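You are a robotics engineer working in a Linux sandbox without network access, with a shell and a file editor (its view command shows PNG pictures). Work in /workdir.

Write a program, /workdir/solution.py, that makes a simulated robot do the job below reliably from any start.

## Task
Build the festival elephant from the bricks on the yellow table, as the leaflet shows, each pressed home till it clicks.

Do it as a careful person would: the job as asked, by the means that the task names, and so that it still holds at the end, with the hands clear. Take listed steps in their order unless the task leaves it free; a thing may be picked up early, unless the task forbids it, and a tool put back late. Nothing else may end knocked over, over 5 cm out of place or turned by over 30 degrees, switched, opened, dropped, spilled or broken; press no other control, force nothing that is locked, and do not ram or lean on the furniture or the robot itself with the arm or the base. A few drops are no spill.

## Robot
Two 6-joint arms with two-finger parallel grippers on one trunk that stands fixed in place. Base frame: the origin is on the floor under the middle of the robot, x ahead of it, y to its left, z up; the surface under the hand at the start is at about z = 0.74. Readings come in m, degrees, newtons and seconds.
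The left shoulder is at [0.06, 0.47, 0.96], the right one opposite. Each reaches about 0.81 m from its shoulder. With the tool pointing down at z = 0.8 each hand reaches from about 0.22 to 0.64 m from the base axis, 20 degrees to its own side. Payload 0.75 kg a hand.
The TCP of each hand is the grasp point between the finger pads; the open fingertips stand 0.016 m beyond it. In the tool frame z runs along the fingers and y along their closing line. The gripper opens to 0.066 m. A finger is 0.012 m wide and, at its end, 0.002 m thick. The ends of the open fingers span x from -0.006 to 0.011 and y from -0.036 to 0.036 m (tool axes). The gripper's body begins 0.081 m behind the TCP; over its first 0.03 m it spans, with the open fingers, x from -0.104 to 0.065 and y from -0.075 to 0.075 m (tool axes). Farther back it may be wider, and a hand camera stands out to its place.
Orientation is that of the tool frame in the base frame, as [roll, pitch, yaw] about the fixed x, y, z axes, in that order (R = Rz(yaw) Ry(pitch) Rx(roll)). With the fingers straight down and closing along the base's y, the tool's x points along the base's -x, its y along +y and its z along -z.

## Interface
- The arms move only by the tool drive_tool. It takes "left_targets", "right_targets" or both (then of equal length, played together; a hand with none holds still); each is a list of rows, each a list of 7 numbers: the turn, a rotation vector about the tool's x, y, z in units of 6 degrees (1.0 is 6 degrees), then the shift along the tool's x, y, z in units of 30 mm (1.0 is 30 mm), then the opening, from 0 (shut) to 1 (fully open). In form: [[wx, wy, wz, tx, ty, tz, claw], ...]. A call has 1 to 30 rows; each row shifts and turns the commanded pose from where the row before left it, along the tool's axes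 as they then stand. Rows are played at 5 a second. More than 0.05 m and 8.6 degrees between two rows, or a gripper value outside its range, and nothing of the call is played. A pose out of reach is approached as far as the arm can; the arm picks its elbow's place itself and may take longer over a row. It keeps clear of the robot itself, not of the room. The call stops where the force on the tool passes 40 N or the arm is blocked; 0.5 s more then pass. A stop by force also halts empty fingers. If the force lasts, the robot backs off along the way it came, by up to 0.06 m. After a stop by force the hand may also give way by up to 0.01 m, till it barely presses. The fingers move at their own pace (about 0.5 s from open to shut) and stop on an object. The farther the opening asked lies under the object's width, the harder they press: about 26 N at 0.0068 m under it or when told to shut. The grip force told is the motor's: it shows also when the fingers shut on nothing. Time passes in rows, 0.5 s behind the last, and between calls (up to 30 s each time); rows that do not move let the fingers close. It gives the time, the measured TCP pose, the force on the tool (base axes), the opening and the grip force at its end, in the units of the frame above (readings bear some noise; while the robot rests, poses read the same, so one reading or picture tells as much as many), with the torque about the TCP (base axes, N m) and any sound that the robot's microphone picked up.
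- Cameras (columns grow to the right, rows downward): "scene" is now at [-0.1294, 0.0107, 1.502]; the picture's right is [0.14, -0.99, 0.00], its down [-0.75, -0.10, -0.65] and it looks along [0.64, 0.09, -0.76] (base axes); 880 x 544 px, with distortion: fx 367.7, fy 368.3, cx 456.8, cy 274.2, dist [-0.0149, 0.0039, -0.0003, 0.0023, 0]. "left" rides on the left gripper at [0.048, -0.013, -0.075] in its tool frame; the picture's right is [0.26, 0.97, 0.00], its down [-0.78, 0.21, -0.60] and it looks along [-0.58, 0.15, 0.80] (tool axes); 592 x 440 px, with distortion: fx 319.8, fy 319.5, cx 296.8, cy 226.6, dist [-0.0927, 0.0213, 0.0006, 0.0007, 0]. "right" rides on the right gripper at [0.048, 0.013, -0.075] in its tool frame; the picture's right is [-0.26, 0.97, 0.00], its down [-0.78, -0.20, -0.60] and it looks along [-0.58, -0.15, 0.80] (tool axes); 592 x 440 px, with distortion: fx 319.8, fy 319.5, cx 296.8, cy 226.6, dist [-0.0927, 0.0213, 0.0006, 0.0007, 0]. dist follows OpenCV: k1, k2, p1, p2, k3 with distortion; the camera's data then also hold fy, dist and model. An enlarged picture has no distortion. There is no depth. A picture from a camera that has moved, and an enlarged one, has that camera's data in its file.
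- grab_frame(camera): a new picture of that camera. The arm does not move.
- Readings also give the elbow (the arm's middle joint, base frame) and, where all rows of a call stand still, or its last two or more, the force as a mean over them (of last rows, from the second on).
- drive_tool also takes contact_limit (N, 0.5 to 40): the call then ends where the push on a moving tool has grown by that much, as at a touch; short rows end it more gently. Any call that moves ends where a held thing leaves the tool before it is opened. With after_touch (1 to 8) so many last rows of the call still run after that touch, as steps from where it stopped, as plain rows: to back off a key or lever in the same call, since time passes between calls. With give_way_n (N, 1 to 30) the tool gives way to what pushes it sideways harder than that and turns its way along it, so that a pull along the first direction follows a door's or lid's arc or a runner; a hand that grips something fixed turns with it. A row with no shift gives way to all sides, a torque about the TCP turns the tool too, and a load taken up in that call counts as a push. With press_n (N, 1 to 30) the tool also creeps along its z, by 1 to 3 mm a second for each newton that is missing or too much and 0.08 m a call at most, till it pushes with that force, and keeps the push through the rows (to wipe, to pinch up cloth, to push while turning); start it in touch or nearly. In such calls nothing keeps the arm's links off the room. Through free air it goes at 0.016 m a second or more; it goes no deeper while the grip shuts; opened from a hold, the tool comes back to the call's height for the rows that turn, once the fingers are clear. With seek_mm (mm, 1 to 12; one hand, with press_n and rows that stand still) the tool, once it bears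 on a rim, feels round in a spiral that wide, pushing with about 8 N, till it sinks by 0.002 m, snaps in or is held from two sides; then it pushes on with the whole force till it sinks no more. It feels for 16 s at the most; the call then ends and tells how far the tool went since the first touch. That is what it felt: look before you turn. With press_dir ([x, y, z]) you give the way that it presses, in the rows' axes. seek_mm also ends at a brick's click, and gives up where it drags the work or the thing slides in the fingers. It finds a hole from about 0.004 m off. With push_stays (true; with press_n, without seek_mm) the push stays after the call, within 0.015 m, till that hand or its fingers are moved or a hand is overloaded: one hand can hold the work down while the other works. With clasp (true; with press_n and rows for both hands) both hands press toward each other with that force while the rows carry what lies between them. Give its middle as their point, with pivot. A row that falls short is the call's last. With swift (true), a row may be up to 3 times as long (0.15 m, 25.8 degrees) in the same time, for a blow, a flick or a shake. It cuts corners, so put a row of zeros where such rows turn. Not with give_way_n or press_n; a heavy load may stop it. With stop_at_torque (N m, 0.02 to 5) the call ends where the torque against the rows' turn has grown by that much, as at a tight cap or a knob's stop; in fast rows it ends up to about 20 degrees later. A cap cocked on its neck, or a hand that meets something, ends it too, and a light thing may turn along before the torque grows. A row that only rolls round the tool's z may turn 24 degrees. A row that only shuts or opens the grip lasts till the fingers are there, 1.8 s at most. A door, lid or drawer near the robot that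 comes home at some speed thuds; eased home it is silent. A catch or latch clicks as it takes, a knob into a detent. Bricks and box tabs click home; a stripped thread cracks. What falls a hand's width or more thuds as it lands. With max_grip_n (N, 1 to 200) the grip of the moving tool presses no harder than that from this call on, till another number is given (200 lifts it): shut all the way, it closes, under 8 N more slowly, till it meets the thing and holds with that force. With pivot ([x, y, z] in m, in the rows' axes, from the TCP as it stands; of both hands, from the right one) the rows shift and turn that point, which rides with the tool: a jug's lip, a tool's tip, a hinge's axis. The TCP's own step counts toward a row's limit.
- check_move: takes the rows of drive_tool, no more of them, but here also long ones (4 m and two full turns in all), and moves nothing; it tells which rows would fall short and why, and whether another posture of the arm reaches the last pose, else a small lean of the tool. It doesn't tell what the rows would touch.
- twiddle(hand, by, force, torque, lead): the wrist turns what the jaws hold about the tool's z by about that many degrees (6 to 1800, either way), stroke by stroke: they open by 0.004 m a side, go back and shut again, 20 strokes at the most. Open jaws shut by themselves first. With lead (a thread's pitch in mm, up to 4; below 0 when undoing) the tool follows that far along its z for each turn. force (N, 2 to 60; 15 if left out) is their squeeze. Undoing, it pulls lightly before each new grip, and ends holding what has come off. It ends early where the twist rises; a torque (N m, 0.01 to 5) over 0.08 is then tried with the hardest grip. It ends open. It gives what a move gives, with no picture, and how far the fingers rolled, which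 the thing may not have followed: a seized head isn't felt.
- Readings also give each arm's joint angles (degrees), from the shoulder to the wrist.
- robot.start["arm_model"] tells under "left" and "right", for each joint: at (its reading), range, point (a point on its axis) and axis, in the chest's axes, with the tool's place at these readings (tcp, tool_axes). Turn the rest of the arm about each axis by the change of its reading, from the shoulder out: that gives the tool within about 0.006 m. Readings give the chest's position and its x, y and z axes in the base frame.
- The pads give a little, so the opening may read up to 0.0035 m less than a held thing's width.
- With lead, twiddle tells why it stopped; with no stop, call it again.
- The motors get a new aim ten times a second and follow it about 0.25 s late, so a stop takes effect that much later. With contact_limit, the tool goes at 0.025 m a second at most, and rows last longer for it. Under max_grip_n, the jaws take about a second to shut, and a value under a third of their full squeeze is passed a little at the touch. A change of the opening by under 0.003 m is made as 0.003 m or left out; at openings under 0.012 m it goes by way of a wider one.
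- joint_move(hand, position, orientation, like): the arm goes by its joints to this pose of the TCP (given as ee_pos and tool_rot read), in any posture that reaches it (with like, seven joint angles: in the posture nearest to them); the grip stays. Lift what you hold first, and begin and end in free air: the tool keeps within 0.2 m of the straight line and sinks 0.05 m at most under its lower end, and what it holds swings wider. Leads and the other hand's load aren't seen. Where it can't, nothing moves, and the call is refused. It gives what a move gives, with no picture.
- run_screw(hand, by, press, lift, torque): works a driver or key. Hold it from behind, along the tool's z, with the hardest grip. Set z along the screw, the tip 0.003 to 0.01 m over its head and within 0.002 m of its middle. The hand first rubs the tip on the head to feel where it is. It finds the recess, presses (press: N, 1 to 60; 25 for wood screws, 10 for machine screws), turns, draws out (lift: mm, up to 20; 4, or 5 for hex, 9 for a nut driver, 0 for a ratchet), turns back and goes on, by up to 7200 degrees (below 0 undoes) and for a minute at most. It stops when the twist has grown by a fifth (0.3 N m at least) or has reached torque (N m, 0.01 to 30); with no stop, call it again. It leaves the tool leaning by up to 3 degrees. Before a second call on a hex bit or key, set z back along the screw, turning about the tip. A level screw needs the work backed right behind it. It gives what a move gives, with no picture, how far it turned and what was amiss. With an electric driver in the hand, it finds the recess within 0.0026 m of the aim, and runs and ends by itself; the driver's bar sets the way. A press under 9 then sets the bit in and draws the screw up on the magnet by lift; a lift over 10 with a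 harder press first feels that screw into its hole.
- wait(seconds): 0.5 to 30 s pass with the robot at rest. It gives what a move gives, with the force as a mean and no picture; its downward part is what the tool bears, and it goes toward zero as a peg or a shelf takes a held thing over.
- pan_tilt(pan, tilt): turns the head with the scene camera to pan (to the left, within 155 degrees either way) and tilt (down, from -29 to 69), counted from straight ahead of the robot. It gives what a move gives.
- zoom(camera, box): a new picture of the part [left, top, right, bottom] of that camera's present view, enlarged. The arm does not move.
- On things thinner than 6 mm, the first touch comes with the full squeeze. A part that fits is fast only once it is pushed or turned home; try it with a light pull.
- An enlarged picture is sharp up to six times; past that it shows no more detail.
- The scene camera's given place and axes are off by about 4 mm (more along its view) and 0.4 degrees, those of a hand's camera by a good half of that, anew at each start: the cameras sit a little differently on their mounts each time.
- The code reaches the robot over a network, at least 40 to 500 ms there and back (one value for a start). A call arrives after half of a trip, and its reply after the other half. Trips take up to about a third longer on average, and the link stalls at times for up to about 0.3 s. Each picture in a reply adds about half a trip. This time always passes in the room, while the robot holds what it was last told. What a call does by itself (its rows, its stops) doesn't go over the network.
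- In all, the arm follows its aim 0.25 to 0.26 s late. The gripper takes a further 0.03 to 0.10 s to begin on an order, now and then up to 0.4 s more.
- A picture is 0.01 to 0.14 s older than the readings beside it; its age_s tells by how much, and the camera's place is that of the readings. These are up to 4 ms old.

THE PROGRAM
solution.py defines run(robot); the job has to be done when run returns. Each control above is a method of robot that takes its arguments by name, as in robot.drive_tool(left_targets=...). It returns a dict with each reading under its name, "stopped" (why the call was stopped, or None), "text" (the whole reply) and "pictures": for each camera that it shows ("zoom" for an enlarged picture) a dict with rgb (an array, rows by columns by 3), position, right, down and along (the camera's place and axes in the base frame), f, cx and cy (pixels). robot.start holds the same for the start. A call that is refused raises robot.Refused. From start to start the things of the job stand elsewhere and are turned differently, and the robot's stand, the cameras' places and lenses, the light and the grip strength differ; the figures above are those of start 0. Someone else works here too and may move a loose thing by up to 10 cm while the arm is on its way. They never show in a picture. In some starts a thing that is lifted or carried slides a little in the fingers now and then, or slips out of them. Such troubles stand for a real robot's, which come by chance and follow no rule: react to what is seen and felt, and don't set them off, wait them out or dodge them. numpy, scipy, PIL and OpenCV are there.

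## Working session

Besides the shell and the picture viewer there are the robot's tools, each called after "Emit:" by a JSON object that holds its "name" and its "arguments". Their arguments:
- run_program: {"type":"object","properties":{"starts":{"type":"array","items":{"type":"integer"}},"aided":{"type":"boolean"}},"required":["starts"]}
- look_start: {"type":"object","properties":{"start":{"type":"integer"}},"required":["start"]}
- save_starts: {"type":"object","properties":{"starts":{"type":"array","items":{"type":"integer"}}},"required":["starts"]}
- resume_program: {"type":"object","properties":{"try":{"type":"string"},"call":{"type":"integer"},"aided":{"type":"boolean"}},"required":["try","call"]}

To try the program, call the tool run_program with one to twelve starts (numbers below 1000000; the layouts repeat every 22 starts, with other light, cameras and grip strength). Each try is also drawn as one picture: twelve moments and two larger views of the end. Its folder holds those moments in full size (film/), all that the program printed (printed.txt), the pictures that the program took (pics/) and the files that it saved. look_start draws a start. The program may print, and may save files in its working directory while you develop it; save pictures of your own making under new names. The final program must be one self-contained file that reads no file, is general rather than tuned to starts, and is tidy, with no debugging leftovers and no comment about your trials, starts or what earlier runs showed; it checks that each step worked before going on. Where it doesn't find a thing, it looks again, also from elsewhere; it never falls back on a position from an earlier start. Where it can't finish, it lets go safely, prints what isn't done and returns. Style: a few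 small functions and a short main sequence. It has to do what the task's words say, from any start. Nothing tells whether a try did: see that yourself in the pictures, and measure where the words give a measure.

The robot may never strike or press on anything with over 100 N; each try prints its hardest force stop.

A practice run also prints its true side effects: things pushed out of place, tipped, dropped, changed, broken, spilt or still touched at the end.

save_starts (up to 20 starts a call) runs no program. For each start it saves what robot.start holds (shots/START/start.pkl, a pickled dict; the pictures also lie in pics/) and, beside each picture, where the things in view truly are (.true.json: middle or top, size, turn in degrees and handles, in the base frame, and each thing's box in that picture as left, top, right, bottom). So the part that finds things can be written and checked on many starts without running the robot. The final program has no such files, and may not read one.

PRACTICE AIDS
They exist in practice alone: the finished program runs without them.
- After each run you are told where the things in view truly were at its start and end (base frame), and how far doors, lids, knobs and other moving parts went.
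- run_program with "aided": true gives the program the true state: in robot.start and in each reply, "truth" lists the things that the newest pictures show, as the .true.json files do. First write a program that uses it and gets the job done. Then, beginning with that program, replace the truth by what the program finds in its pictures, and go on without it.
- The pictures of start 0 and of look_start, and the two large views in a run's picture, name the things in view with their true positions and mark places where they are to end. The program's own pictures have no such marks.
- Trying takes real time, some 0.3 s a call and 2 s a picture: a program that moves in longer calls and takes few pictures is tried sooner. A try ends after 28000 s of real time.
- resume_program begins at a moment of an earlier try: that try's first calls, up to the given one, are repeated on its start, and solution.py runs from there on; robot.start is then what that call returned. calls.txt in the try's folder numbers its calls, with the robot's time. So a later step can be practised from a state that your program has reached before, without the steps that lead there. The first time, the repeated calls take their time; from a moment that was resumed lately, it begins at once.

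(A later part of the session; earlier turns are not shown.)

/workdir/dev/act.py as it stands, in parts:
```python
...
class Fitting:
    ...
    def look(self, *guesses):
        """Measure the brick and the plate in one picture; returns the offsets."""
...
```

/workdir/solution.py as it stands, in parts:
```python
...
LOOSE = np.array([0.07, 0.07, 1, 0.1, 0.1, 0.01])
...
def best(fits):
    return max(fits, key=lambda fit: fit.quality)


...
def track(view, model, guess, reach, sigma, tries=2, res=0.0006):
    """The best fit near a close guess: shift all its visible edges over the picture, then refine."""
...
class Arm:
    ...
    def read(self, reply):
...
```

```bash
cd /workdir && cat build.sh && wc -l dev/*.py && sed -n 1,330p dev/act.py
```

```text
#!/bin/bash
cd /workdir/dev
if [ "$1" = final ]; then cat head.py see.py survey.py arms.py plan.py act.py | grep -v '#DBG$' > ../solution.py
else cat head.py dbg2.py see.py survey.py arms.py plan.py act.py $1 > ../solution.py; fi
python -c "import ast;ast.parse(open('/workdir/solution.py').read())"
    38 dev/_extra.py
  1752 dev/_lib.py
   512 dev/act.py
    70 dev/arm.py
   144 dev/arm2.py
   277 dev/arms.py
    37 dev/base0.py
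    10 dev/dbg.py
    23 dev/dbg2.py
    28 dev/e1.py
    15 dev/e10.py
    27 dev/e11.py
    24 dev/e2.py
    41 dev/e3.py
    19 dev/e3lib.py
    20 dev/e4.py
    28 dev/e5.py
    15 dev/e6.py
    46 dev/e60.py
     9 dev/e61.py
    77 dev/e62.py
    31 dev/e63.py
    23 dev/e64.py
    11 dev/e7.py
    17 dev/e70.py
    15 dev/e71.py
    76 dev/e72.py
     4 dev/e73.py
    61 dev/e74.py
    30 dev/e75.py
     3 dev/e76.py
    16 dev/e77.py
    23 dev/e8.py
    12 dev/e9.py
     4 dev/ed.py
   214 dev/head.py
    22 dev/kin.py
   183 dev/plan.py
    14 dev/plot.py
     7 dev/probe_listen.py
    14 dev/probe_pairs.py
     5 dev/probe_truth.py
    12 dev/r1.py
    27 dev/r10.py
     8 dev/r11.py
    24 dev/r12.py
    12 dev/r13.py
     4 dev/r14.py
     4 dev/r15.py
    28 dev/r16.py
    26 dev/r17.py
    19 dev/r18.py
    17 dev/r19.py
     3 dev/r2.py
    27 dev/r20.py
    27 dev/r21.py
    18 dev/r22.py
    13 dev/r23.py
    14 dev/r24.py
    25 dev/r25.py
    23 dev/r26.py
    17 dev/r3.py
    18 dev/r4.py
    10 dev/r5.py
     8 dev/r6.py
    58 dev/r7.py
     1 dev/r7a.py
    13 dev/r8.py
    14 dev/r8x.py
    18 dev/r9.py
    23 dev/replay.py
   258 dev/see.py
    73 dev/sim.py
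    55 dev/sim2.py
  1149 dev/sol_v1_debug.py
   306 dev/survey.py
    25 dev/t1.py
    23 dev/t10.py
    16 dev/t100.py
    48 dev/t101.py
    30 dev/t102.py
    21 dev/t11.py
    18 dev/t12.py
    14 dev/t13.py
    18 dev/t14.py
    16 dev/t15.py
    17 dev/t2.py
    40 dev/t20.py
     8 dev/t21.py
    12 dev/t22.py
    33 dev/t23.py
    30 dev/t3.py
    13 dev/t30.py
    12 dev/t31.py
     6 dev/t4.py
    12 dev/t40.py
    20 dev/t41.py
     9 dev/t42.py
     6 dev/t43.py
    18 dev/t44.py
    22 dev/t45.py
    12 dev/t46.py
     9 dev/t47.py
     8 dev/t5.py
    20 dev/t50.py
    23 dev/t51.py
    13 dev/t52.py
    19 dev/t53.py
     9 dev/t54.py
    15 dev/t55.py
    25 dev/t56.py
    32 dev/t57.py
    15 dev/t58.py
    14 dev/t59.py
    22 dev/t6.py
    11 dev/t60.py
    16 dev/t61.py
    12 dev/t62.py
    31 dev/t63.py
    33 dev/t64.py
     8 dev/t65.py
     6 dev/t66.py
    20 dev/t7.py
    15 dev/t70.py
    14 dev/t71.py
    10 dev/t72.py
     3 dev/t73.py
     7 dev/t74.py
    19 dev/t8.py
    25 dev/t80.py
    15 dev/t81.py
    17 dev/t82.py
    24 dev/t83.py
    20 dev/t84.py
    17 dev/t85.py
    13 dev/t86.py
     8 dev/t87.py
    13 dev/t88.py
     8 dev/t89.py
    14 dev/t9.py
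     2 dev/t90.py
     5 dev/t91.py
    40 dev/t92.py
    36 dev/t93.py
    21 dev/t94.py
     8 dev/t95.py
     9 dev/t96.py
    28 dev/util.py
   259 dev/vis.py
    46 dev/vis0.py
   213 dev/vis1.py
  8118 total


# ---------------------------------------------------------------- handling

HOVER = 0.0068  # of a brick's underside over its seat, just clear of the studs
SEATED = 0.0037  # below this height the studs have entered it
HOME = 0.0025  # a click that is heard above this height comes from another brick


def sight(table, arm, model, guess, reach, verify=False):
    """The pose of a thing near the guess, as the hand's camera sees it. With verify, look-alikes are ruled out."""
    view, part = arm.look(), model.main
    view.blockers += [] if model is table.stage else table.walls(table.plate)
    fit = locate(view, model, guess, reach)
    if fit.quality < 0.62: dump('sight', view, guess, model.main.name)  #DBG
    log('sight', model.main.name, round(fit.quality, 2), tw(gapT(guess, fit.pose)))  #DBG
    if verify and (other := rival(view, part, fit.pose, table.needed(), 0.6)).lead > 6:
        table.proven.append(Brick(other.part, guess @ other.offset))
        raise Setback(f'the {other.part.name} was not made out rightly from afar')
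    if verify and other.lead > -12: log('   rival', other.part.name, round(other.lead))  #DBG
    if fit.quality < (0.55 if model.upright else 0.35):
        raise Setback(f'the {part.name} is not where it was seen')
    return fit.pose


def view_from(table, arm, model, pose, T):
    """Bring the empty hand down from above to about the pose T, and find the thing that the survey saw at this pose."""
    T, safe = arm.chain.within(T @ turn(0, max(0, -15 - tilt_of(T)), 0), 0.565), table.summit(0.06)
    arm.command(arm.chain.joints(raised(T, max(0.0, safe - T[2, 3]))))
    if T[2, 3] < safe - 0.003:
        arm.glide(T)
    seen = sight(table, arm, model, pose, 0.035, verify=not table.over_plate(pose[:3, 3]))
    return arm.calibrate(seen, pose, table.doubt)


class Load:
    """A brick that is picked up, and how it sits in the fingers."""

    def __init__(self, table, brick, grasp):
        self.table, self.arm, self.part, self.grasp = table, grasp.arm, brick.part, grasp
        arm, hold, model = grasp.arm, grasp.hold, brick.part.model
        B = view_from(table, arm, model, brick.pose, backed(brick.pose @ hold, 0.07))
        arm.opening = grasp.width + SPARE
        arm.glide(backed(B @ hold, 0.032))
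        B = self.straddle(arm.calibrate(sight(table, arm, model, B, 0.02), brick.pose, table.doubt))
        arm.grip(0)
        if abs(arm.width - grasp.width + 0.001) > 0.004:
            raise Setback(f'the fingers missed the {self.part.name}')
        self.held, self.origin = inv(arm.pose) @ B, brick.pose
        self.held[1, 3] = np.clip(self.held[1, 3], -0.0015, 0.0015)  # the fingers centre it
        log('gripped', arm.width, tw(gapT(brick.pose, B)))  #DBG

    def straddle(self, B):
        """Bring the open fingers down round the brick at B; returns its pose as last seen."""
        arm, hold, lead = self.arm, self.grasp.hold, np.array([0, 0, -0.0012])
        for _ in range(5):
            off = twist(inv(B @ hold) @ arm.pose)[3:]
            log('off', tw(inv(B @ hold) @ arm.pose))  #DBG
            if (abs(off + (0, 0, 0.0006)) < (0.0025, 0.003, 0.0023)).all():
                break
            if off[2] > -0.006:
                lead = np.clip(lead - 0.7 * off, -0.004, 0.004)
            elif abs(off[1]) > 0.004:
                arm.move(backed(B @ hold, 0.028))
            arm.move(B @ hold @ frame(lead))
            B = sight(self.table, arm, self.part.model, B, 0.02)
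        return B

    def find(self, view):
        """Measure the brick in the fingers, where it may have slid."""
        if not self.holds():
            raise Setback(f'the {self.part.name} slipped out')
        guess, model = self.arm.pose @ self.held, self.part.model
        fit = track(view, model, guess, 0.004, NEAR)
        if fit.quality < 0.66:
            tips = self.arm.pose @ flat(0, 0, 0.012)
            slid = [tips @ turn(0, a, 0) @ flat(0, 0, z) @ inv(tips) @ guess for a in range(-24, 25, 8) for z in (0, 0.004)]
            fit = best([fit] + [track(view, model, T, 0.01, 2 * NEAR, 1, 0.001) for T in slid])
        self.q = fit.quality  #DBG
        if fit.quality < 0.5:
            dump('held', view, guess, self.part.name)  #DBG
            raise Setback(f'the {self.part.name} cannot be made out in the fingers')
        self.held = inv(self.arm.pose) @ fit.pose
        view.blockers.append(hull(carry(fit.pose, self.part.envelope * 1.06)))

    def holds(self):
        return self.arm.opening == 0 and self.arm.width > self.grasp.width - 0.006

    def carry_over(self, B):
        """Bring the brick to this pose, as low as what lies on the way allows."""
        T = B @ inv(self.held)
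        track = np.array([self.arm.chain.forward(q)[:2, 3] for q in self.arm.path(self.arm.q, self.arm.chain.joints(T))])
        passes = norm(track - self.table.plate[:2, 3], axis=1).min() < 0.2
        hang = max(P[2, 3] - carry(P @ self.held, self.part.envelope)[:, 2].min() for P in (T, self.arm.pose))
        self.arm.cross(T, (self.table.summit(0.02) if passes else TABLE + 0.044) + hang)

    def lay(self, place):
        arm = self.arm
        self.carry_over(raised(place, 0.025))
        if self.part.model.upright:
            self.find(arm.look())
        T = place @ inv(self.held)
        arm.move(raised(T, 0.006))
        arm.move(raised(T, -0.003))
        log('laid', tw(inv(T) @ arm.pose), arm.force)  #DBG
        self.release()

    def release(self):
        self.arm.let_go(self.grasp.width)
        self.arm.glide(backed(self.arm.pose, 0.035))
        self.arm.grip(OPEN)


class Fitting:
    """Sets a held brick on its seat and presses it in."""

    def __init__(self, load, step, seat):
        self.load, self.arm, self.seat, self.aside = load, load.arm, seat, step.away * 0.007
        self.stage, self.plate, self.quality = load.table.stage, load.table.plate, 1.0
        self.found_seated = apart(load.origin, self.plate @ seat)[0] < 0.008
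        self.down = TABLE  # the tool's height with the brick home
        self.near = None  # its last pose with the brick close to the work
        self.arm.forget_sounds()

    def tool(self, lift, aside=0.0, shift=(0, 0)):
        return self.plate @ flat(aside + shift[0], shift[1], lift) @ self.seat @ inv(self.load.held)

    def look(self, *guesses):
        """Measure the brick and the plate in one picture; returns the offsets."""
        view = self.arm.look()
        if self.height() < 0.03:
            self.near = self.arm.pose
        self.load.find(view)
        fit = best(track(view, self.stage, T, 0.005, LOOSE) for T in (self.plate, *guesses))
        if fit.quality < self.quality - 0.04:
            fit = best([fit, locate(view, self.stage, self.plate, 0.025)])
        shift, angle = apart(fit.pose @ self.seat, self.plate @ self.seat)
        if fit.quality < 0.56 or (shift > 0.009 or angle > 3) and not guesses:
            log('plate', round(fit.quality, 2), tw(gapT(self.plate, fit.pose)))  #DBG
            dump('plate', view, self.plate, self.load.table.built)  #DBG
            raise Setback('the plate is not where it was seen')
        log('first', tw(gapT(self.plate @ self.seat, fit.pose @ self.seat))) if self.quality == 1 else 0  #DBG
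        self.quality, self.plate = fit
        log('  q %.2f %.2f' % (self.load.q, fit.quality), tw(inv(self.plate @ self.seat) @ self.arm.pose @ self.load.held), 'H', tw(self.load.grasp.hold @ self.load.held), 'F', self.arm.force)  #DBG
        return self.offsets()

    def offsets(self):
        """How far the brick's studs are from their places, along the plate's axes."""
        studs = self.load.part.studs * (1, 1, 0)
        return carry(inv(self.plate) @ self.arm.pose @ self.load.held, studs) - carry(self.seat, studs)

    def height(self):
        return self.offsets()[:, 2].mean()

    def entered(self):
        """Whether the studs have entered the brick."""
        miss, slant = norm(self.offsets()[:, :2], axis=1).max(), apart(self.tool(0), self.arm.pose)[1]
        return self.height() <= SEATED and slant < 4 and miss < (0.002 if self.height() < 0.003 else 0.0008)

    def line_up(self, shift):
        """Hover right over the studs; tells whether that was reached, or the brick is found to stick on them."""
        for k in range(6):
            back, plate = self.plate[:3, 0] * self.aside + (0, 0, 0.008), self.plate
            self.arm.approach(self.tool(HOVER, 0, shift), back, 0.9 if k == 0 else 0.6)
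            off = self.look()
            if self.entered():  # the plate may hang on it
                self.plate = raised(self.plate, min(0, ((plate - self.plate) @ self.seat)[2, 3]))
                return True
            miss = norm(off[:, :2] - shift, axis=1).max()
            if miss < 0.0005 + 0.00008 * k and off[:, 2].min() > 0.0048 and self.height() < 0.0085:
                return True
        return False

    def on_studs(self, force):
        """Whether the pushed brick stands on the studs. A picture would swallow a click, so it has to be at rest first."""
        if self.height() > 0.002:
            self.arm.listen()
        if self.height() <= 0.002 or self.clicked():
            return False
        miss = norm(self.look()[:, :2], axis=1).max()
        return not self.entered() and (force > 10 or miss > 0.0008)

    def press(self):
        """Lower the brick and push; tells whether it went on its seat. If not, it is lifted off again."""
        self.arm.move(raised(self.arm.pose, min(0, 0.002 - self.height())))
        self.down = self.arm.pose[2, 3] - self.height()
        log('lowered')  #DBG
        with suppress(Setback):
            if any(map(self.on_studs, self.arm.push(30, self.down + HOME, self.down - 0.0015))):
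                self.arm.move(raised(self.arm.pose, 0.01))
                return False
        return True

    def clicked(self):
        return self.arm.clicked(self.down + HOME)

    def set_on(self):
        """Bring the brick on its seat and press it in, as far as the grip bears that."""
        if self.found_seated:
            self.look()
            self.found_seated = self.entered()
        if not self.found_seated:
            self.load.carry_over(raised(self.plate @ self.seat, 0.05))
            self.look()
            self.arm.move(self.tool(0.017, self.aside))
            self.look()
        for k in range(10):
            if apart(self.load.grasp.hold @ self.load.held, np.eye(4))[1] > 12 or self.load.held[2, 3] > 0.031:
                raise Setback(f'the {self.load.part.name} has slid too far in the fingers')
            shift = 0.0005 * (k > 1) * np.array([np.cos(2.4 * k), np.sin(2.4 * k)])
            if (self.entered() or self.line_up(shift)) and self.press():
                return
        raise Setback(f'the {self.load.part.name} does not go on its studs')

    def sticks(self):
        """Whether the held brick sticks to the work. It is lifted a little, and lowered again unless the work stays down."""
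        with suppress(Setback):
            self.arm.move(raised(self.near, 0.015))
        view, brick = self.arm.look(), carry(self.arm.pose @ self.load.held, self.load.part.envelope * 1.06)
        view.blockers.append(hull(np.vstack([brick, brick - (0, 0, 0.015)])))
        fit = best(locate(view, self.stage, raised(self.plate, up), 0.025) for up in (0, 0.015))
        log('STICKS', round(fit.quality, 2), tw(gapT(self.plate @ self.seat, fit.pose @ self.seat)), self.arm.width)  #DBG
        if fit.quality > SURE and ((fit.pose - self.plate) @ self.seat)[2, 3] < 0.004:
            return False
        self.arm.move(self.near)
        return True

    def give_up(self):
        """Leave the brick where it is if it may be joined to the work; else lay it back."""
        self.arm.listen()
        if self.found_seated or self.arm.click < np.inf or self.near is not None and self.load.holds() and self.sticks():
            self.load.release()
        elif self.load.holds():
            self.load.lay(self.load.origin)

    def check_seat(self, height):
        """See that the brick, which has been let go, sits on its seat and at most this high."""
        view, part = self.arm.look(), self.load.part
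        fit = track(view, part.model, self.plate @ self.seat, 0.005, 2 * NEAR)
        view.blockers.append(hull(carry(fit.pose, part.envelope * 1.06)))
        self.plate = track(view, self.stage, self.plate, 0.005, LOOSE).pose
        off = (inv(self.plate @ self.seat) @ fit.pose)[:3, 3]
        log('seat', round(fit.quality, 2), tw(inv(self.plate @ self.seat) @ fit.pose))  #DBG
        if fit.quality < 0.55 or norm(off[:2]) > 0.004 or off[2] > height:
            raise Setback(f'the {part.name} is not on its seat')

    def thumb(self):
        """Press the brick home with the fingertips on its studs, which bear more than the grip."""
        arm, part = self.arm, self.load.part
        lengthwise = abs(self.seat[0, 0]) * part.half[0] > 0.02  # a brick that lies across is levered off at its ends
        arm.forget_sounds()
        log('THUMB', part.name)  #DBG
        for dx in (0, PITCH, -PITCH) if lengthwise else (0, 0):
            self.check_seat(STUD)
            T = self.plate @ self.seat @ frame(part.studs.mean(0) + (dx, 0, 0.018), self.load.grasp.hold[:3, :3])
            arm.grip(0.014)
            arm.move(raised(T, 0.012))
            arm.move(T)
            with suppress(Setback):
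                for _ in arm.push(35):
                    if arm.pose[2, 3] < T[2, 3] - 0.01:
                        break
            arm.move(raised(T, 0.03))
            arm.grip(OPEN)
            if arm.clicked():
                return
        self.check_seat(HOME)
        print(f'The click of the {part.name} is not certain, but it is down on its seat and was pressed as hard as is safe.')


def put_on(table, step, brick, grasp, seat):
    load = Load(table, brick, grasp)
    fitting = Fitting(load, step, seat)
    try:
        fitting.set_on()
    except Setback:
        fitting.give_up()
        raise
    load.release()
    if not fitting.clicked():
        fitting.thumb()


def check_plate(table, arm):
    """Look along the plate with the empty hand, to see that it is still in its place."""
    options = [frame((*table.plate[:2, 3], max(table.summit(0.06), 0.84))) @ turn(0, 0, bearing(table.plate[:, 0]) + yaw)
               @ DOWN @ flat(0.05, 0, 0) for yaw in (0, 180)]
    if apart(view_from(table, arm, table.stage, table.plate, arm.chain.easiest(options)), table.plate)[0] > 0.008:
        raise Setback('the plate has moved')


def leave_plate(table, arm, hold):
    """Lift the fingertips off the plate. If it hangs on them by its studs, it is set down and they take another opening."""
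    down = arm.pose
    for change in (-0.004, 0.004, 0, -0.008, 0.004):
        arm.glide(raised(down, 0.025))
        view = arm.look()
        fit = best(locate(view, table.stage, T @ inv(hold), 0.025) for T in (down, arm.pose))
        log('LEAVE', round(fit.quality, 2), 'rose %.1f of %.1f' % ((fit.pose @ hold - down)[2, 3] * 1000, (arm.pose - down)[2, 3] * 1000), arm.width)  #DBG
        if fit.quality < SURE or (fit.pose @ hold - down)[2, 3] < 0.008:
            return
        arm.move(raised(down, 0.006))
        arm.grip(SPREAD + change)
    raise Setback('the plate hangs on the fingers')


def draw(table, model, pose, tug):
    """Set the fingertips on a thing, or round it, and draw it along the table."""
    arm, hold = tug.arm, tug.hold
    pose = view_from(table, arm, model, pose, raised(backed(pose @ hold, 0.06), 0.025))
    T, arm.opening = pose @ hold, tug.opening
    arm.glide(raised(T, 0.035))
    arm.move(raised(T, 0.008))
    arm.move(T)
    log('set', tw(gapT(T, arm.pose)), arm.force)  #DBG
    arm.look() if EXTRA else 0  #DBG
    if tug.shut:
        arm.grip(0)
        log('shut', arm.width)  #DBG
        arm.look() if EXTRA else 0  #DBG
    arm.glide(*[frame(tug.shift * t) @ T for t in np.linspace(0, 1, int(norm(tug.shift) / 0.03) + 2)[1:]])
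    log('slid', tw(gapT(frame(tug.shift) @ T, arm.pose)), arm.force)  #DBG
    arm.look() if EXTRA else 0  #DBG
    if model is table.stage:
        leave_plate(table, arm, hold)
    arm.grip(tug.opening)
    arm.glide(raised(arm.pose, 0.05))
    arm.grip(OPEN)
```

```bash
cd /workdir && sed -n 330,512p dev/act.py && cat dev/arms.py
```

```text
# ---------------------------------------------------------------- the job

def relay(table, brick, arms, builder, merit, avoid=False):
    """Lay the brick on a place of merit; tells whether a way was found."""
    way = relay_way(table, brick, arms, builder, merit, avoid)
    if way:
        log('RELAY', brick.part.name, brick.pose[:2, 3], 'roll %d' % apart(way[0].roll, np.eye(4))[1], way[0].arm.hand, 't%d' % round(tilt_of(way[0].hold)), way[1][:2, 3])  #DBG
        Load(table, brick, way[0]).lay(way[1])
    return bool(way)


def loosen(table, brick, arms, builder, avoid=False, depth=2):
    """Draw a brick that can't be lifted to a better place, or clear the way for that; tells whether a way was found."""
    way = not grasps(table, brick, arms) and tug_way(table, brick, arms)
    if not way:
        return False
    tug, lane = way
    if blocking := table.bricks_on(lane, brick):
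        if depth and clear_away(table, blocking, arms, builder, lane | avoid, depth - 1):
            return True
        if not table.doubt:  # else the neighbours are nudged aside
            return False
    log('TUG', brick.part.name, brick.pose[:2, 3], tug.arm.hand, 't%d' % round(tilt_of(tug.hold)), 'yaw %d' % bearing(tug.hold[:, 0]), tug.shut, tug.shift[:2])  #DBG
    draw(table, brick.part.model, brick.pose, tug)
    return True


def clear_away(table, bricks, arms, builder, lane, depth=2):
    """One move that gets one of these bricks out of the lane; tells whether a way was found."""
    bricks = sorted(bricks, key=lambda b: min(span(arm, b.pose[:3, 3]) for arm in arms))

    def merit(P):
        return 0.3 * (abs(span(builder, P) - 0.39) > 0.14)

    return (any(relay(table, b, arms, builder, merit, grown(lane, 0.015)) for b in bricks)
            or any(loosen(table, b, arms, builder, lane, depth) for b in bricks))


def bring_plate(table, arms):
    """One move that gets the plate to a place that is handy for one arm."""
    for arm, shift, lane in plate_ways(table, arms)[:30]:
        hold, blocking = plate_touch(table, arm, shift), table.bricks_on(lane)
        if hold is not None and not blocking:
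            log('PLATE', arm.hand, table.plate[:2, 3], 't%d' % round(tilt_of(hold)), shift[:2])  #DBG
            return draw(table, table.stage, table.plate, Tug(arm, hold, SPREAD, False, shift))
        if hold is not None and clear_away(table, blocking, arms, arm, lane):
            return
    raise Setback('the plate cannot be brought within reach')


def bring_brick(table, arms, wanted, builder):
    """One move that gets one of these bricks nearer to being taken by the builder."""
    wanted = sorted(wanted, key=lambda b: span(builder, b.pose[:3, 3]))
    shared = np.maximum(*(span(arm, GRID) for arm in arms)) < 0.62

    def merit(P):
        return np.where(abs(span(builder, P) - 0.41) < 0.135, 0, np.inf)

    if not (any(relay(table, b, arms, builder, merit) for b in wanted)
            or any(loosen(table, b, arms, builder) for b in wanted)
            or clear_away(table, table.bricks_on(shared, wanted[0]), arms, builder, shared)):
        raise Setback(f'no way is found to take the {wanted[0].part.name}')


def hand_views(arms):
    """Views of the table from the hands, taken one by one."""
    for x, out, arm in product((0.26, 0.43), (0.06, 0.19, 0.32), arms):
        P = (x, out * np.sign(arm.chain.shoulder[1]), 0.97) + RANDOM.uniform(-0.03, 0.03, 3)
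        arm.command(arm.chain.joints(arm.chain.within(flat(*P) @ DOWN, 0.57)))
        view = arm.look()
        arm.park()
        yield view


def look_over(robot, arms, built, doubt=0, proven=()):
    """Survey the table from the head, with the arms out of the way."""
    for arm in arms:
        arm.park()
    table = Survey(overview(robot), built, doubt, proven, other_views=hand_views(arms))
    log('SURVEY', built, 'plate q %.2f' % table.fit.quality, table.plate[:2, 3], len(table.bricks), [(b.part.name, b.part.rest[:3, 2].round(), tw(b.pose)) for b in table.bricks if b.part.form == 'tumbled' or b.pose[2, 3] != TABLE], 'unknown', [GRID[u].mean(0)[:2] for u in table.unknown])  #DBG
    return table


def lookouts(table, arms):
    """Arms and poses that show the top of the work, what the head can't make out, and what is behind platform and work."""
    spots, (x, y) = [GRID[blob].mean(0) for blob in table.unknown], table.plate[:2, 3]
    arm, lean = arms[int(y < 0)], RANDOM.uniform(-22, 22, 2) * (table.doubt > 1)
    eye = raised(table.plate, max(table.summit(0) - TABLE, 0.07)) @ turn(*lean, 0) @ flat(0, 0, 0.15)
    yield arm, arm.chain.easiest([eye @ turn(0, 0, yaw) @ DOWN @ turn(0, 13, 0) @ frame(-arm.mount[:3, 3]) for yaw in (90, -90)])
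    views = [(*P[:2], bearing(P - arms[int(P[1] < 0)].chain.shoulder)) for P in spots]
    views += [(0.22, side * out, side * 165) for out in (0.06, 0.33) for side in (1, -1)]
    views += [(x + 0.06, y - 0.03 * np.sign(y), 100 * np.sign(y))]
    views += [(0.28, side * out, side * 95) for out in (0.02, 0.25) for side in (1, -1)]
    for x, y, yaw in views:
        arm, whim = arms[int(y < 0)], RANDOM.uniform(-1, 1, 3) * min(table.doubt, 2)
        T = flat(x + 0.01 * whim[0], y + 0.02 * whim[1], 0.95, yaw - 15 * abs(whim[2]) * np.sign(y)) @ DOWN
        if arm.chain.stretch(T) < 0.76:
            yield arm, arm.chain.within(T, 0.57)


def look_for(table, arms, part):
    """The bricks to deal with next: fallen ones, else those of this part. Where the head shows none, the hands search."""
    for arm, T in lookouts(table, arms):
        if part not in table.missing() or not table.doubt and any(b.part is part for b in table.bricks):
            break
        for each in arms:
            each.park()
        arm.command(arm.chain.joints(T))
        table.add(Survey(arm.look(), table.built, 0, table.proven, table).bricks)
        log('SWEEP', arm.hand, T[:2, 3], [(b.part.name, b.pose[:3, 3]) for b in table.bricks if b.part.upright is part])  #DBG
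        arm.park()
    fallen = [b for b in table.bricks if b.part.form == 'tumbled' or table.over_plate(b.pose[:3, 3]) or b.pose[2, 2] < 0.99]
    if found := fallen or [b for b in table.bricks if b.part is part]:
        return found
    raise Setback(f'the {part.name} is not to be seen')


def advance(table, arms):
    """Do the next thing that is needed; tells whether that put a brick on."""
    step = LEAFLET[table.built]
    seat = (table.plate @ step.slot)[:3, 3]
    builder, other = sorted(arms, key=lambda arm: span(arm, seat))
    suits = handy(table.plate[:3, 3], builder, other, 0.04)
    if not (suits or table.built and 0.28 < span(builder, seat) < 0.55 and seat[0] > 0.27):
        bring_plate(table, arms)
        return False
    wanted = look_for(table, arms, step.part)
    if way := direct_way(table, step, wanted, builder):
        if not table.over_plate(way[0].pose[:3, 3]):
            check_plate(table, builder)
        log('PUT', table.built, step.part.name, way[1].arm.hand, way[0].pose[:2, 3])  #DBG
        put_on(table, step, *way)
    else:
        bring_brick(table, arms, wanted, builder)
    return bool(way)


def recover(arms):
    """Let go and lift the hands off the table."""
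    for arm in arms:
        with suppress(Setback, arm.robot.Refused):
            if arm.pose[2, 3] < 0.95:
                arm.let_go(arm.width + 0.001)
                arm.glide(raised(arm.pose, 0.06))
                arm.grip(OPEN)


def build(robot, arms):
    """Work on till all bricks are on or nothing helps any more; returns how many are on."""
    built, setbacks, moves, proven = 0, 0, 0, []
    while built < len(LEAFLET) and setbacks < 14 and moves < 30:
        try:
            if advance(look_over(robot, arms, built, setbacks, proven), arms):
                built, setbacks, moves = built + 1, 0, 0
            moves += 1
        except Exception as why:
            print(f'Looking again: {why}')
            log('!!', why, '' if isinstance(why, (Setback, robot.Refused)) else __import__('traceback').format_exc())  #DBG
            setbacks += 1
            proven = proven if setbacks % 5 else []  # a hand may be wrong too
            recover(arms)
    return built


def report(robot, arms, built):
    """Take the hands away, compare the work with the leaflet and print what isn't done."""
    faults = [f'the {step.part.name} is not on' for step in LEAFLET[built:]]
    try:
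        table = look_over(robot, arms, built)
        log('FINAL', [round(float(quality(table.view, table.stage, table.fit.pose, k)), 2) for k in range(built + 1)])  #DBG
        if table.fit.quality < 0.6:
            faults.append('the model does not look as the leaflet shows')
    except (Setback, robot.Refused) as why:
        faults.append(f'the last check, as {why}')
    print('Not done: ' + '; '.join(faults) if faults else 'The elephant is built.')


def run(robot):
    robot = Spy(robot)  #DBG
    arms = [Arm(robot, hand) for hand in ('left', 'right')]
    robot.pan_tilt(pan=0, tilt=52)
    report(robot, arms, build(robot, arms))


# ---------------------------------------------------------------- arms

DOWN = frame(R=np.diag([-1.0, 1.0, -1.0]))
OPEN = 0.066
JOINTS, SIX = [0, 1, 3, 4, 5, 6], np.arange(6)
# Degrees by which each joint comes to rest above its command, after turning down and after turning up.
LAG = np.array([[0.12, 1.9, 0.9, 0.2, 0.1, 0.2], [-0.12, 0.25, 0.0, -0.2, -0.1, -0.2]])
NOISE = np.array([0.012, 0.012, 0.015, 0.003, 0.003, 0.002])  # of a sighting against the survey
STIFFNESS = np.array([1.05, 4.6, 4.0, 0.7, 1.7, 0.7])  # N m per degree
# The outline of an open fingertip as the hand's camera sees it, in the tool's frame.
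FINGERTIP = np.array([(8.3, 44.1, 8.4), (9.1, 32.3, 15.0), (-1.0, 32.5, 15.4), (-9.0, 34.3, -11.3)]) / 1000


class Chain:
    """The kinematics of one arm, in degrees and in the base frame. Its bias: six joint offsets (radians) and a shift."""

    def __init__(self, start, hand):
        m = start['arm_model'][hand]
        chest = frame(start['chest position'], np.array(start['chest axes']).T)
        self.at, self.range = np.array(m['at'])[JOINTS], np.array(m['range'])[JOINTS]
        self.points = carry(chest, np.array(m['point'])[JOINTS])
        self.axes = np.array(m['axis'])[JOINTS] @ chest[:3, :3].T
        self.axes /= norm(self.axes, axis=1, keepdims=True)
        self.tool = chest @ frame(m['tcp'], Rot.from_matrix(np.array(m['tool_axes']).T).as_matrix())
        self.wrist, self.bias = carry(inv(self.tool), self.points[4]), np.zeros(9)

    @property
    def shoulder(self):
        return self.points[1] + self.bias[6:]

    def links(self, q):
        T, angles = [frame(self.bias[6:])], np.radians(q - self.at) + self.bias[:6]
        for p, R in zip(self.points, Rot.from_rotvec(self.axes * angles[:, None]).as_matrix()):
            T.append(T[-1] @ frame(p - R @ p, R))
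        return np.array(T[1:])

    def forward(self, q):
        return self.links(q)[-1] @ self.tool

    def jacobian(self, q):
        """The tool's turn and shift for a radian of each joint."""
        L = self.links(q)
        axes = np.einsum('nij,nj->ni', L[:, :3, :3], self.axes)
        points = np.einsum('nij,nj->ni', L[:, :3, :3], self.points) + L[:, :3, 3]
        return np.c_[axes, np.cross(axes, (L[-1] @ self.tool)[:3, 3] - points)].T

    def stretch(self, T):
        return norm(carry(T, self.wrist) - self.shoulder)

    def within(self, T, stretch):
        out = carry(T, self.wrist) - self.shoulder
        return frame(out * min(0, stretch / norm(out) - 1)) @ T

    def joints(self, T, q=None):
        """The joint angles for the pose, or for one as near to it as the arm's length allows."""
        T = self.within(T, 0.595)
        if q is None:
            out = carry(T, self.wrist) - self.shoulder
            q = np.array([-bearing(out), 25, 60, 0, 70, wrap(bearing(T[:, 1]) - 90 - bearing(out))])
        for _ in range(30):
            step = np.degrees(np.linalg.lstsq(self.jacobian(q), gap(self.forward(q), T), rcond=1e-3)[0])
            q = q + step * min(1, 20 / (abs(step).max() + 1e-9))
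            if abs(step).max() < 1e-3:
                break
        return np.r_[q[:5], wrap(q[5])]

    def easiest(self, poses):
        return min(poses, key=lambda T: abs(self.joints(T)[5]))

    def reaches(self, T, stretch=0.572, bend=15):
        """Whether the pose is reached with at most this stretch of the arm and at least this bend of the wrist."""
        if not 0.2 < self.stretch(T) < stretch:
            return False
        q = self.joints(T)
        return (abs(q - self.range.mean(1)) < np.ptp(self.range, axis=1) / 2 - (5, 1.5, 5, 100, 5, 15)).all() and q[4] > bend


def finger_solids(tool, width):
    return [hull(carry(tool, np.vstack([box((-0.008, 0.008), (width / 2 - 0.001, width / 2 + 0.004), (0.018,)),
                                        box((-0.024, 0.024), (width / 2 - 0.001, width / 2 + 0.036), (-0.062,))]) * (1, s, 1)))
            for s in (-1, 1)]


def fingertip_shift(view):
    """By how much the open fingertips seem shifted in a view that is given in the tool's frame."""
    edges = np.vstack([np.linspace(a, b, 9) * (1, s, 1) for s in (-1, 1) for a, b in zip(FINGERTIP, FINGERTIP[1:])])
    steep, shift = norm(np.gradient(view.log, axis=(0, 1)), axis=(0, 3)) ** 0.5, np.zeros(3)
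    for reach, blur in ((0.009, 1.5), (0.001, 0.5)):
        shifts = shift + box(*[np.linspace(-reach, reach, 19)] * 3)
        uv = view.project(edges + shifts[:, None]).astype(np.float32)
        shift = shifts[cv2.remap(cv2.GaussianBlur(steep, (0, 0), blur), uv, None, cv2.INTER_LINEAR).sum(1).argmax()]
    return shift


def hand_points(width):
    """Points on the fingers and points on the rest of the hand, in the tool's frame."""
    fingers = [box(np.array([-1, 0, 1]) * (0.006 + 0.018 * t), np.array([-1, 1]) * (width / 2 + 0.002 + 0.021 * t),
                   (0.018 - 0.068 * t,)) for t in np.linspace(0, 1.3, 12)]
    body = [box((-0.025, 0.025), np.linspace(-0.076, 0.076, 7), (-0.077, -0.1)),
            box((0.04, 0.062), (-0.025, 0, 0.025), (-0.065, -0.085)),
            box((-0.108, -0.085, -0.06), (-0.022, 0, 0.022), (-0.087, -0.11)),
            box((-0.035, 0.035), (-0.03, 0, 0.03), (-0.13, -0.16, -0.2))]
    return np.vstack(fingers), np.vstack(body)


def clearance(tool, width, solids):
    """How far the hand stays from the solids, less an allowance for its wobble. Its body has to keep off the table."""
    fingers, body = hand_points(width)
    P = np.vstack([fingers, body])
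    if carry(tool, body)[:, 2].min() < TABLE + 0.01:
        return -0.01
    return (solids.distance(carry(tool, P)) - 0.06 * norm(P, axis=1)).min()


def told_pose(reply, hand):
    return frame(reply[hand + '_ee_pos'], Rot.from_euler('xyz', reply[hand + '_tool_rot'], degrees=True).as_matrix())


class Arm:
    """One arm. The robot reads and is commanded by the chain of its motors; the true chain is learned from pictures."""

    def __init__(self, robot, hand):
        self.robot, self.hand, self.motors, self.chain = robot, hand, Chain(robot.start, hand), Chain(robot.start, hand)
        self.opening, self.lag = OPEN, LAG.copy()
        self.forget_sounds()
        usual = self.motors.joints(flat(0.42, self.motors.shoulder[1] / 2, 0.8) @ DOWN)
        self.equations = [np.c_[np.diag(1 / np.radians([3, 2, 2, 6, 3, 3])), np.zeros((6, 4))],
                          np.c_[self.motors.jacobian(usual)[3:], np.eye(3), np.zeros(3)] / 0.008]
        self.read(robot.start)
        pic, to_tool = robot.start['pictures'][hand], inv(told_pose(robot.start, hand))
        self.aim, self.mount = self.q, to_tool @ camera(pic)
        self.remount = frame(-fingertip_shift(View(pic, (), to_tool)))  # takes the camera to its true place
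        log('MOUNT', hand, self.remount[:3, 3] * 1000)  #DBG

    def forget_sounds(self):
        self.click, self.popped = np.inf, 0  # the tool's height at a brick's click, and how many have sprung up again

    def clicked(self, high=np.inf):
        """Whether a brick has clicked with the tool under this height, and each that popped has clicked again."""
        return self.click < high and not self.popped

    def read(self, reply):
        h = self.hand
        self.q = self.motors.joints(told_pose(reply, h), np.array(reply[h + '_joint angles'])[JOINTS])
        self.width, self.force = reply[h + '_width'], np.array(reply[h + '_force'])
        heard = str(reply.get('heard'))
        self.popped += heard.count('pop') - heard.count('click')
        if self.popped < 0:
            self.click, self.popped = self.pose[2, 3], 0
        if reply['stopped']:
            self.aim = self.q
            raise Setback(f"the {h} hand was stopped: {reply['stopped']}")

    @property
    def pose(self):
        return self.chain.forward(self.q)

    def calibrate(self, seen, known, doubt):
        """Learn from where a thing is seen and where it is known to be; returns the seen pose, corrected.

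        The thing may have been moved, so a wide gap is only believed when it shows again after a new survey."""
        if norm((seen - known)[:3, 3]) > 0.013 + 0.008 * doubt:
            raise Setback('a thing seems to have moved')
        J, relative = self.chain.jacobian(self.q), inv(self.pose) @ seen
        A = np.c_[np.r_[J[:3], J[3:] + np.cross(J[:3].T, (seen - self.pose)[:3, 3]).T], np.eye(6)[:, 3:]]
        self.equations.append(np.c_[A, gap(seen, known) + A @ self.chain.bias] / NOISE[:, None])
        E = np.vstack(self.equations)
        weight = np.ones(len(E))
        for _ in range(6):
            self.chain.bias = np.linalg.solve(E[:, :9].T * weight @ E[:, :9], E[:, :9].T * weight @ E[:, 9])
            weight[9:] = 1 / (1 + (E[9:, :9] @ self.chain.bias - E[9:, 9]) ** 2 / 4)
        log('  bias', np.degrees(self.chain.bias[:6]).round(1), (self.chain.bias[6:] * 1000).round(1)) if len(self.equations) % 6 == 3 else 0  #DBG
        return self.pose @ relative

    def drive(self, rows, **how):
        rows = [[float(v) for v in row] + [float(self.opening / OPEN)] for row in rows]
        self.read(self.robot.drive_tool(**{self.hand + '_targets': rows}, **how))

    def command(self, q):
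        q = np.clip(q, *(self.motors.range + (0.5, -0.5)).T)
        T = self.motors.forward(q)
        reply = self.robot.joint_move(hand=self.hand, position=T[:3, 3].tolist(), like=np.insert(q, 2, 0).tolist(),
                                      orientation=Rot.from_matrix(T[:3, :3]).as_euler('xyz', degrees=True).tolist())
        self.aim = q
        self.read(reply)

    def step(self, goal, gain=0.0):
        """A short move to these joint angles. Each joint is led by its lag, which is learned with this gain."""
        moves, way = abs(goal - self.q) > 0.04, (goal > self.q).astype(int)
        self.command(np.where(moves, goal - self.lag[way, SIX], self.aim))
        self.lag[way, SIX] += gain * moves * np.clip(self.q - goal, -0.7, 0.7)

    def move(self, T):
        self.step(self.chain.joints(T, self.q))

    def approach(self, T, back, gain):
        """Come to the pose from one that is shifted by back, with every joint turning, which repeats most closely."""
        goal = self.chain.joints(T, self.q)
        off = self.chain.joints(frame(back) @ T, goal) - goal
        off = np.where(abs(off) > 0.02, np.sign(off), -1) * np.maximum(abs(off), (0.35, 0.4, 0.4, 0.5, 0.4, 0.5))
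        self.command(goal + off - self.lag[(off > 0).astype(int), SIX])
        self.step(goal, gain)

    def path(self, a, b):
        """Joint angles from a to b, bent so that the tool's height changes evenly."""
        A, B = self.chain.forward(a), self.chain.forward(b)
        n = int(max(apart(A, B)[0] / 0.025, abs(b - a).max() / 6, apart(A, B)[1] / 6, (A - B)[2, 3] / 0.013)) + 1
        for t in np.arange(1, n + 1) / n:
            q = a + t * (b - a)
            T = self.chain.forward(q)
            yield self.chain.joints(raised(T, A[2, 3] + t * (B - A)[2, 3] - T[2, 3]), q)

    def glide(self, *poses):
        """A long move through these poses."""
        rows, q, aim = [], self.q, self.aim
        for T in poses:
            for goal in self.path(q, self.chain.joints(T)):
                ahead = np.where(abs(goal - q) > 0.04, goal - LAG[(goal > q).astype(int), SIX], aim)
                shift, angle = apart(self.motors.forward(aim), self.motors.forward(ahead))
                n = int(max(shift / 0.046, angle / 8)) + 1
                steps = [self.motors.forward(aim + (ahead - aim) * i / n) for i in range(n + 1)]
                rows += [twist(inv(A) @ B) / np.repeat([np.radians(6), 0.03], 3) for A, B in zip(steps, steps[1:])]
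                q, aim = goal, ahead
        for i in range(0, len(rows), 30):
            self.drive(rows[i:i + 30])
        self.aim = aim

    def cross(self, T, height):
        """Rise to this height of the tool, go over to the pose and come down on it."""
        self.glide(*[raised(P, max(0, height - P[2, 3])) for P in (self.pose, T)], T)

    def push(self, most, high=np.inf, low=TABLE):
        """Press down harder and harder, up to the most force, and yield after each rise.

        It ends early at a click with the tool under high, and when it sinks under low, as the grip slides."""
        lead = -self.chain.jacobian(self.q)[5] / STIFFNESS
        rest = np.where([0, 1, 1, 0, 0, 0], self.q - LAG[1], self.aim)
        for force in range(7, 62, 6):
            self.command(rest + lead * force)
            log('press', force, self.force, '%.1f' % ((self.pose[2, 3] - low) * 1000))  #DBG
            if self.clicked(high) or self.force[2] > (most if self.pose[2, 3] > low else 22):
                break
            yield force
        self.command(self.q - LAG.mean(0))

    def listen(self):
        self.read(self.robot.wait(seconds=1))

    def grip(self, opening):
        self.opening = min(opening, OPEN)
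        self.drive([np.zeros(6)] * 2)

    def let_go(self, width):
        """Open a little and back off before opening wider. Fingertips that jam between studs come free as they close."""
        self.grip(width + 0.002)
        self.move(backed(self.pose, 0.008))
        for _ in range(4):
            self.grip(width + SPARE)
            if self.width > self.opening - 0.006:
                break
            log('JAM', self.width)  #DBG
            self.grip(width + 0.0005)

    def park(self):
        q = self.chain.joints(flat(0.30, self.chain.shoulder[1], 1.05) @ DOWN)
        if abs(q - self.q).max() > 5:
            if self.pose[2, 3] < 0.92:
                self.glide(raised(self.pose, 0.94 - self.pose[2, 3]))
            self.command(q)

    def look(self):
        pic = self.robot.grab_frame(camera=self.hand)['pictures'][self.hand]
        told = camera(pic) @ inv(self.mount)
        self.q = self.motors.joints(told, self.q)
        return View(pic, finger_solids(self.pose, self.width), self.pose @ self.remount @ inv(told))
```

```bash
cd /workdir && python - <<'E'
p='dev/act.py'
s=open(p).read()
s=s.replace("    def look(self, *guesses):\n","    def look(self):\n")
s=s.replace("        fit = best(track(view, self.stage, T, 0.005, LOOSE) for T in (self.plate, *guesses))\n","        fit = track(view, self.stage, self.plate, 0.005, LOOSE)\n")
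s=s.replace("        if fit.quality < 0.56 or (shift > 0.009 or angle > 3) and not guesses:\n","        if fit.quality < 0.56 or shift > 0.009 or angle > 3:\n")
open(p,'w').write(s)
E
./build.sh final && diff keep/solution_final_c.py solution.py; grep -nE 'DBG|BLIND|DEBUG|EXTRA|log\(|dump\(' solution.py; ls runs | tail -30; cat rs.py; ls dev/go* 2>/dev/null; cat dev/r26.py
```

```text
1341a1342
>         self.near = None  # its last pose with the brick close to the work
1347c1348
<     def look(self, *guesses):
---
>     def look(self):
1349a1351,1352
>         if self.height() < 0.03:
>             self.near = self.arm.pose
1351c1354
<         fit = best(track(view, self.stage, T, 0.005, LOOSE) for T in (self.plate, *guesses))
---
>         fit = track(view, self.stage, self.plate, 0.005, LOOSE)
1355c1358
<         if fit.quality < 0.56 or (shift > 0.009 or angle > 3) and not guesses:
---
>         if fit.quality < 0.56 or shift > 0.009 or angle > 3:
1426a1430,1449
>     def sticks(self):
>         """Whether the held brick sticks to the work. It is lifted a little, and lowered again unless the work stays down."""
>         with suppress(Setback):
>             self.arm.move(raised(self.near, 0.015))
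>         view, brick = self.arm.look(), carry(self.arm.pose @ self.load.held, self.load.part.envelope * 1.06)
>         view.blockers.append(hull(np.vstack([brick, brick - (0, 0, 0.015)])))
>         fit = best(locate(view, self.stage, raised(self.plate, up), 0.025) for up in (0, 0.015))
>         if fit.quality > SURE and ((fit.pose - self.plate) @ self.seat)[2, 3] < 0.004:
>             return False
>         self.arm.move(self.near)
>         return True
> 
>     def give_up(self):
>         """Leave the brick where it is if it may be joined to the work; else lay it back."""
>         self.arm.listen()
>         if self.found_seated or self.arm.click < np.inf or self.near is not None and self.load.holds() and self.sticks():
>             self.load.release()
>         elif self.load.holds():
>             self.load.lay(self.load.origin)
> 
1466,1469c1489
<         if fitting.found_seated or load.arm.click < np.inf:
<             load.release()
<         elif load.holds():
<             load.lay(load.origin)
---
>         fitting.give_up()
256:        self.log = cv2.GaussianBlur(np.log(self.rgb.astype(np.float32) + 25), (0, 0), 0.8)
567:    tint, hue = tints(log), chroma(np.log(np.maximum(np.exp(log) - 23, 1)))
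095_start4428
095_start4429
097_start4427
098_start4427
099_start4427
100_start4421
100_start4427
101_start6600
101_start6601
101_start6602
101_start6603
101_start6604
101_start6605
101_start6606
101_start6607
101_start6608
101_start6609
101_start6610
102_start6611
102_start6612
102_start6613
102_start6614
102_start6615
102_start6616
102_start6617
102_start6618
102_start6619
102_start6620
102_start6621
104_start6613
"""usage: python rs.py START gofile  -> builds a debug solution.py for resume_program"""
import sys, pickle, subprocess, base64, cv2, numpy as np
s = pickle.load(open(f'/workdir/shots/{sys.argv[1]}/start.pkl', 'rb'))
def plain(x):
    if isinstance(x, dict): return {k: plain(v) for k, v in x.items() if k not in ('rgb', 'text', 'truth')}
    if isinstance(x, np.ndarray): return x.tolist()
    if isinstance(x, (list, tuple)): return [plain(v) for v in x]
    if isinstance(x, np.generic): return x.item()
    return x
jpg = {h: base64.b64encode(cv2.imencode('.jpg', s['pictures'][h]['rgb'], [cv2.IMWRITE_JPEG_QUALITY, 92])[1]).decode() for h in ('left', 'right')}
open('/workdir/dev/_extra.py', 'w').write(f'''
START0={plain(s)!r}
import base64
for _h, _j in {jpg!r}.items(): START0['pictures'][_h]['rgb'] = cv2.imdecode(np.frombuffer(base64.b64decode(_j), np.uint8), 1)
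''' + open('/workdir/dev/' + sys.argv[2]).read() + '''

def run(robot):
    robot=Spy(robot); robot.start=START0
    arms=[Arm(robot,h) for h in ('left','right')]
    r=robot.wait(seconds=0.5)
    for a in arms:
        a.read(r); a.aim=a.q; a.opening=OPEN if a.width>0.06 else 0 if r[a.hand+'_finger_force']>5 else a.width
    robot.first=r
    try: go(robot,arms)
    finally: print(open('log.txt').read())
''')
subprocess.check_call(['/workdir/build.sh', '_extra.py'])
def go(robot, arms):
    arm = arms[1]; step = LEAFLET[0]
    log('first', arm.width, robot.first['right_finger_force'], robot.first.get('heard'))
    arm.opening = 0
    class Tb: stage = STAGES[0]; built = 0
    fit = locate(arm.look(), STAGES[0], flat(0.395, -0.21, 0.74, 7), 0.035)
    log('plate', fit.quality, tw(fit.pose)); Tb.plate = fit.pose
    load = Load.__new__(Load)
    hold = pinch(LEG, 0, 0.0015, 0, 0)
    load.table, load.arm, load.part, load.grasp = Tb, arm, LEG, Grasp(0, arm, hold, 0.0316, np.eye(4))
    load.held, load.origin = inv(hold), flat(0.59, -0.38, 0.74, 20)
    fitting = Fitting(load, step, step.slot)
    log('height', fitting.height(), fitting.offsets())
    s = fitting.sticks(); log('sticks', s, load.holds())
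    if s: load.release()
    recover(arms)
    built = 0
    for k in range(1, 5):
        try:
            if advance(look_over(robot, arms, built, k if not built else 0), arms): built += 1
            if built == 2: break
        except Setback as e: log('!!', e); recover(arms)
    for a in arms: a.park()
```

```bash
cd /workdir && cp solution.py keep/solution_final_d.py && md5sum solution.py && ./build.sh && cat dev/dbg2.py && cat runs/101_start6604/printed.txt runs/102_start6617/printed.txt runs/102_start6613/printed.txt | head -60
```

```text
cf9895d1dd660e6d330286ca6a116f30  solution.py
import pickle, time
np.set_printoptions(precision=3, suppress=True, linewidth=200)
T0=time.time(); CALLS=[0]
EXTRA=False
def log(*a):
    with open('log.txt','a') as f: print('[%d %ds]'%(CALLS[0],time.time()-T0),*a,file=f)
def tw(T):
    v=twist(T); return '(%s | %s)'%(' '.join('%.1f'%x for x in v[3:]*1000),' '.join('%.1f'%x for x in np.degrees(v[:3])))
class Spy:
    def __init__(self,r): self._r=r; self.start=r.start; self.Refused=r.Refused
    def __getattr__(self,n):
        f=getattr(self._r,n)
        def g(**k):
            CALLS[0]+=1; r=f(**k)
            if r.get('heard'): log('HEARD',r['heard'])
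            return r
        return g
def gapT(A,B): return untwist(gap(A,B))
DUMPS=[0]
def dump(kind,view,guess,what):
    DUMPS[0]+=1
    if DUMPS[0]<12: pickle.dump((dict(view.__dict__),guess,what),open('dump_%d_%s.pkl'%(CALLS[0],kind),'wb'))
BLIND=[]
Looking again: the grey 2x4 has slid too far in the fingers
Looking again: the orange round is not to be seen
The elephant is built.
Looking again: the grey slope has slid too far in the fingers
The elephant is built.
Looking again: the grey 2x2 slipped out
Looking again: the plate is not to be seen
Looking again: the plate cannot be brought within reach
Looking again: the plate cannot be brought within reach
Looking again: the plate is not to be seen
Looking again: the plate cannot be brought within reach
Looking again: the plate is not to be seen
Looking again: the plate is not to be seen
Looking again: the plate is not to be seen
Looking again: the plate is not to be seen
Looking again: the plate is not to be seen
Looking again: the plate cannot be brought within reach
Looking again: the plate cannot be brought within reach
Looking again: the plate cannot be brought within reach
Not done: the grey 2x2 is not on; the grey 2x2 is not on; the grey 2x6 is not on; the grey slope is not on; the grey 1x2 is not on; the red 2x4 is not on; the grey 2x4 is not on; the pink 2x4 is not on; the grey slope is not on; the blue 2x2 is not on; the orange round is not on; the last check, as the plate is not to be seen
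```

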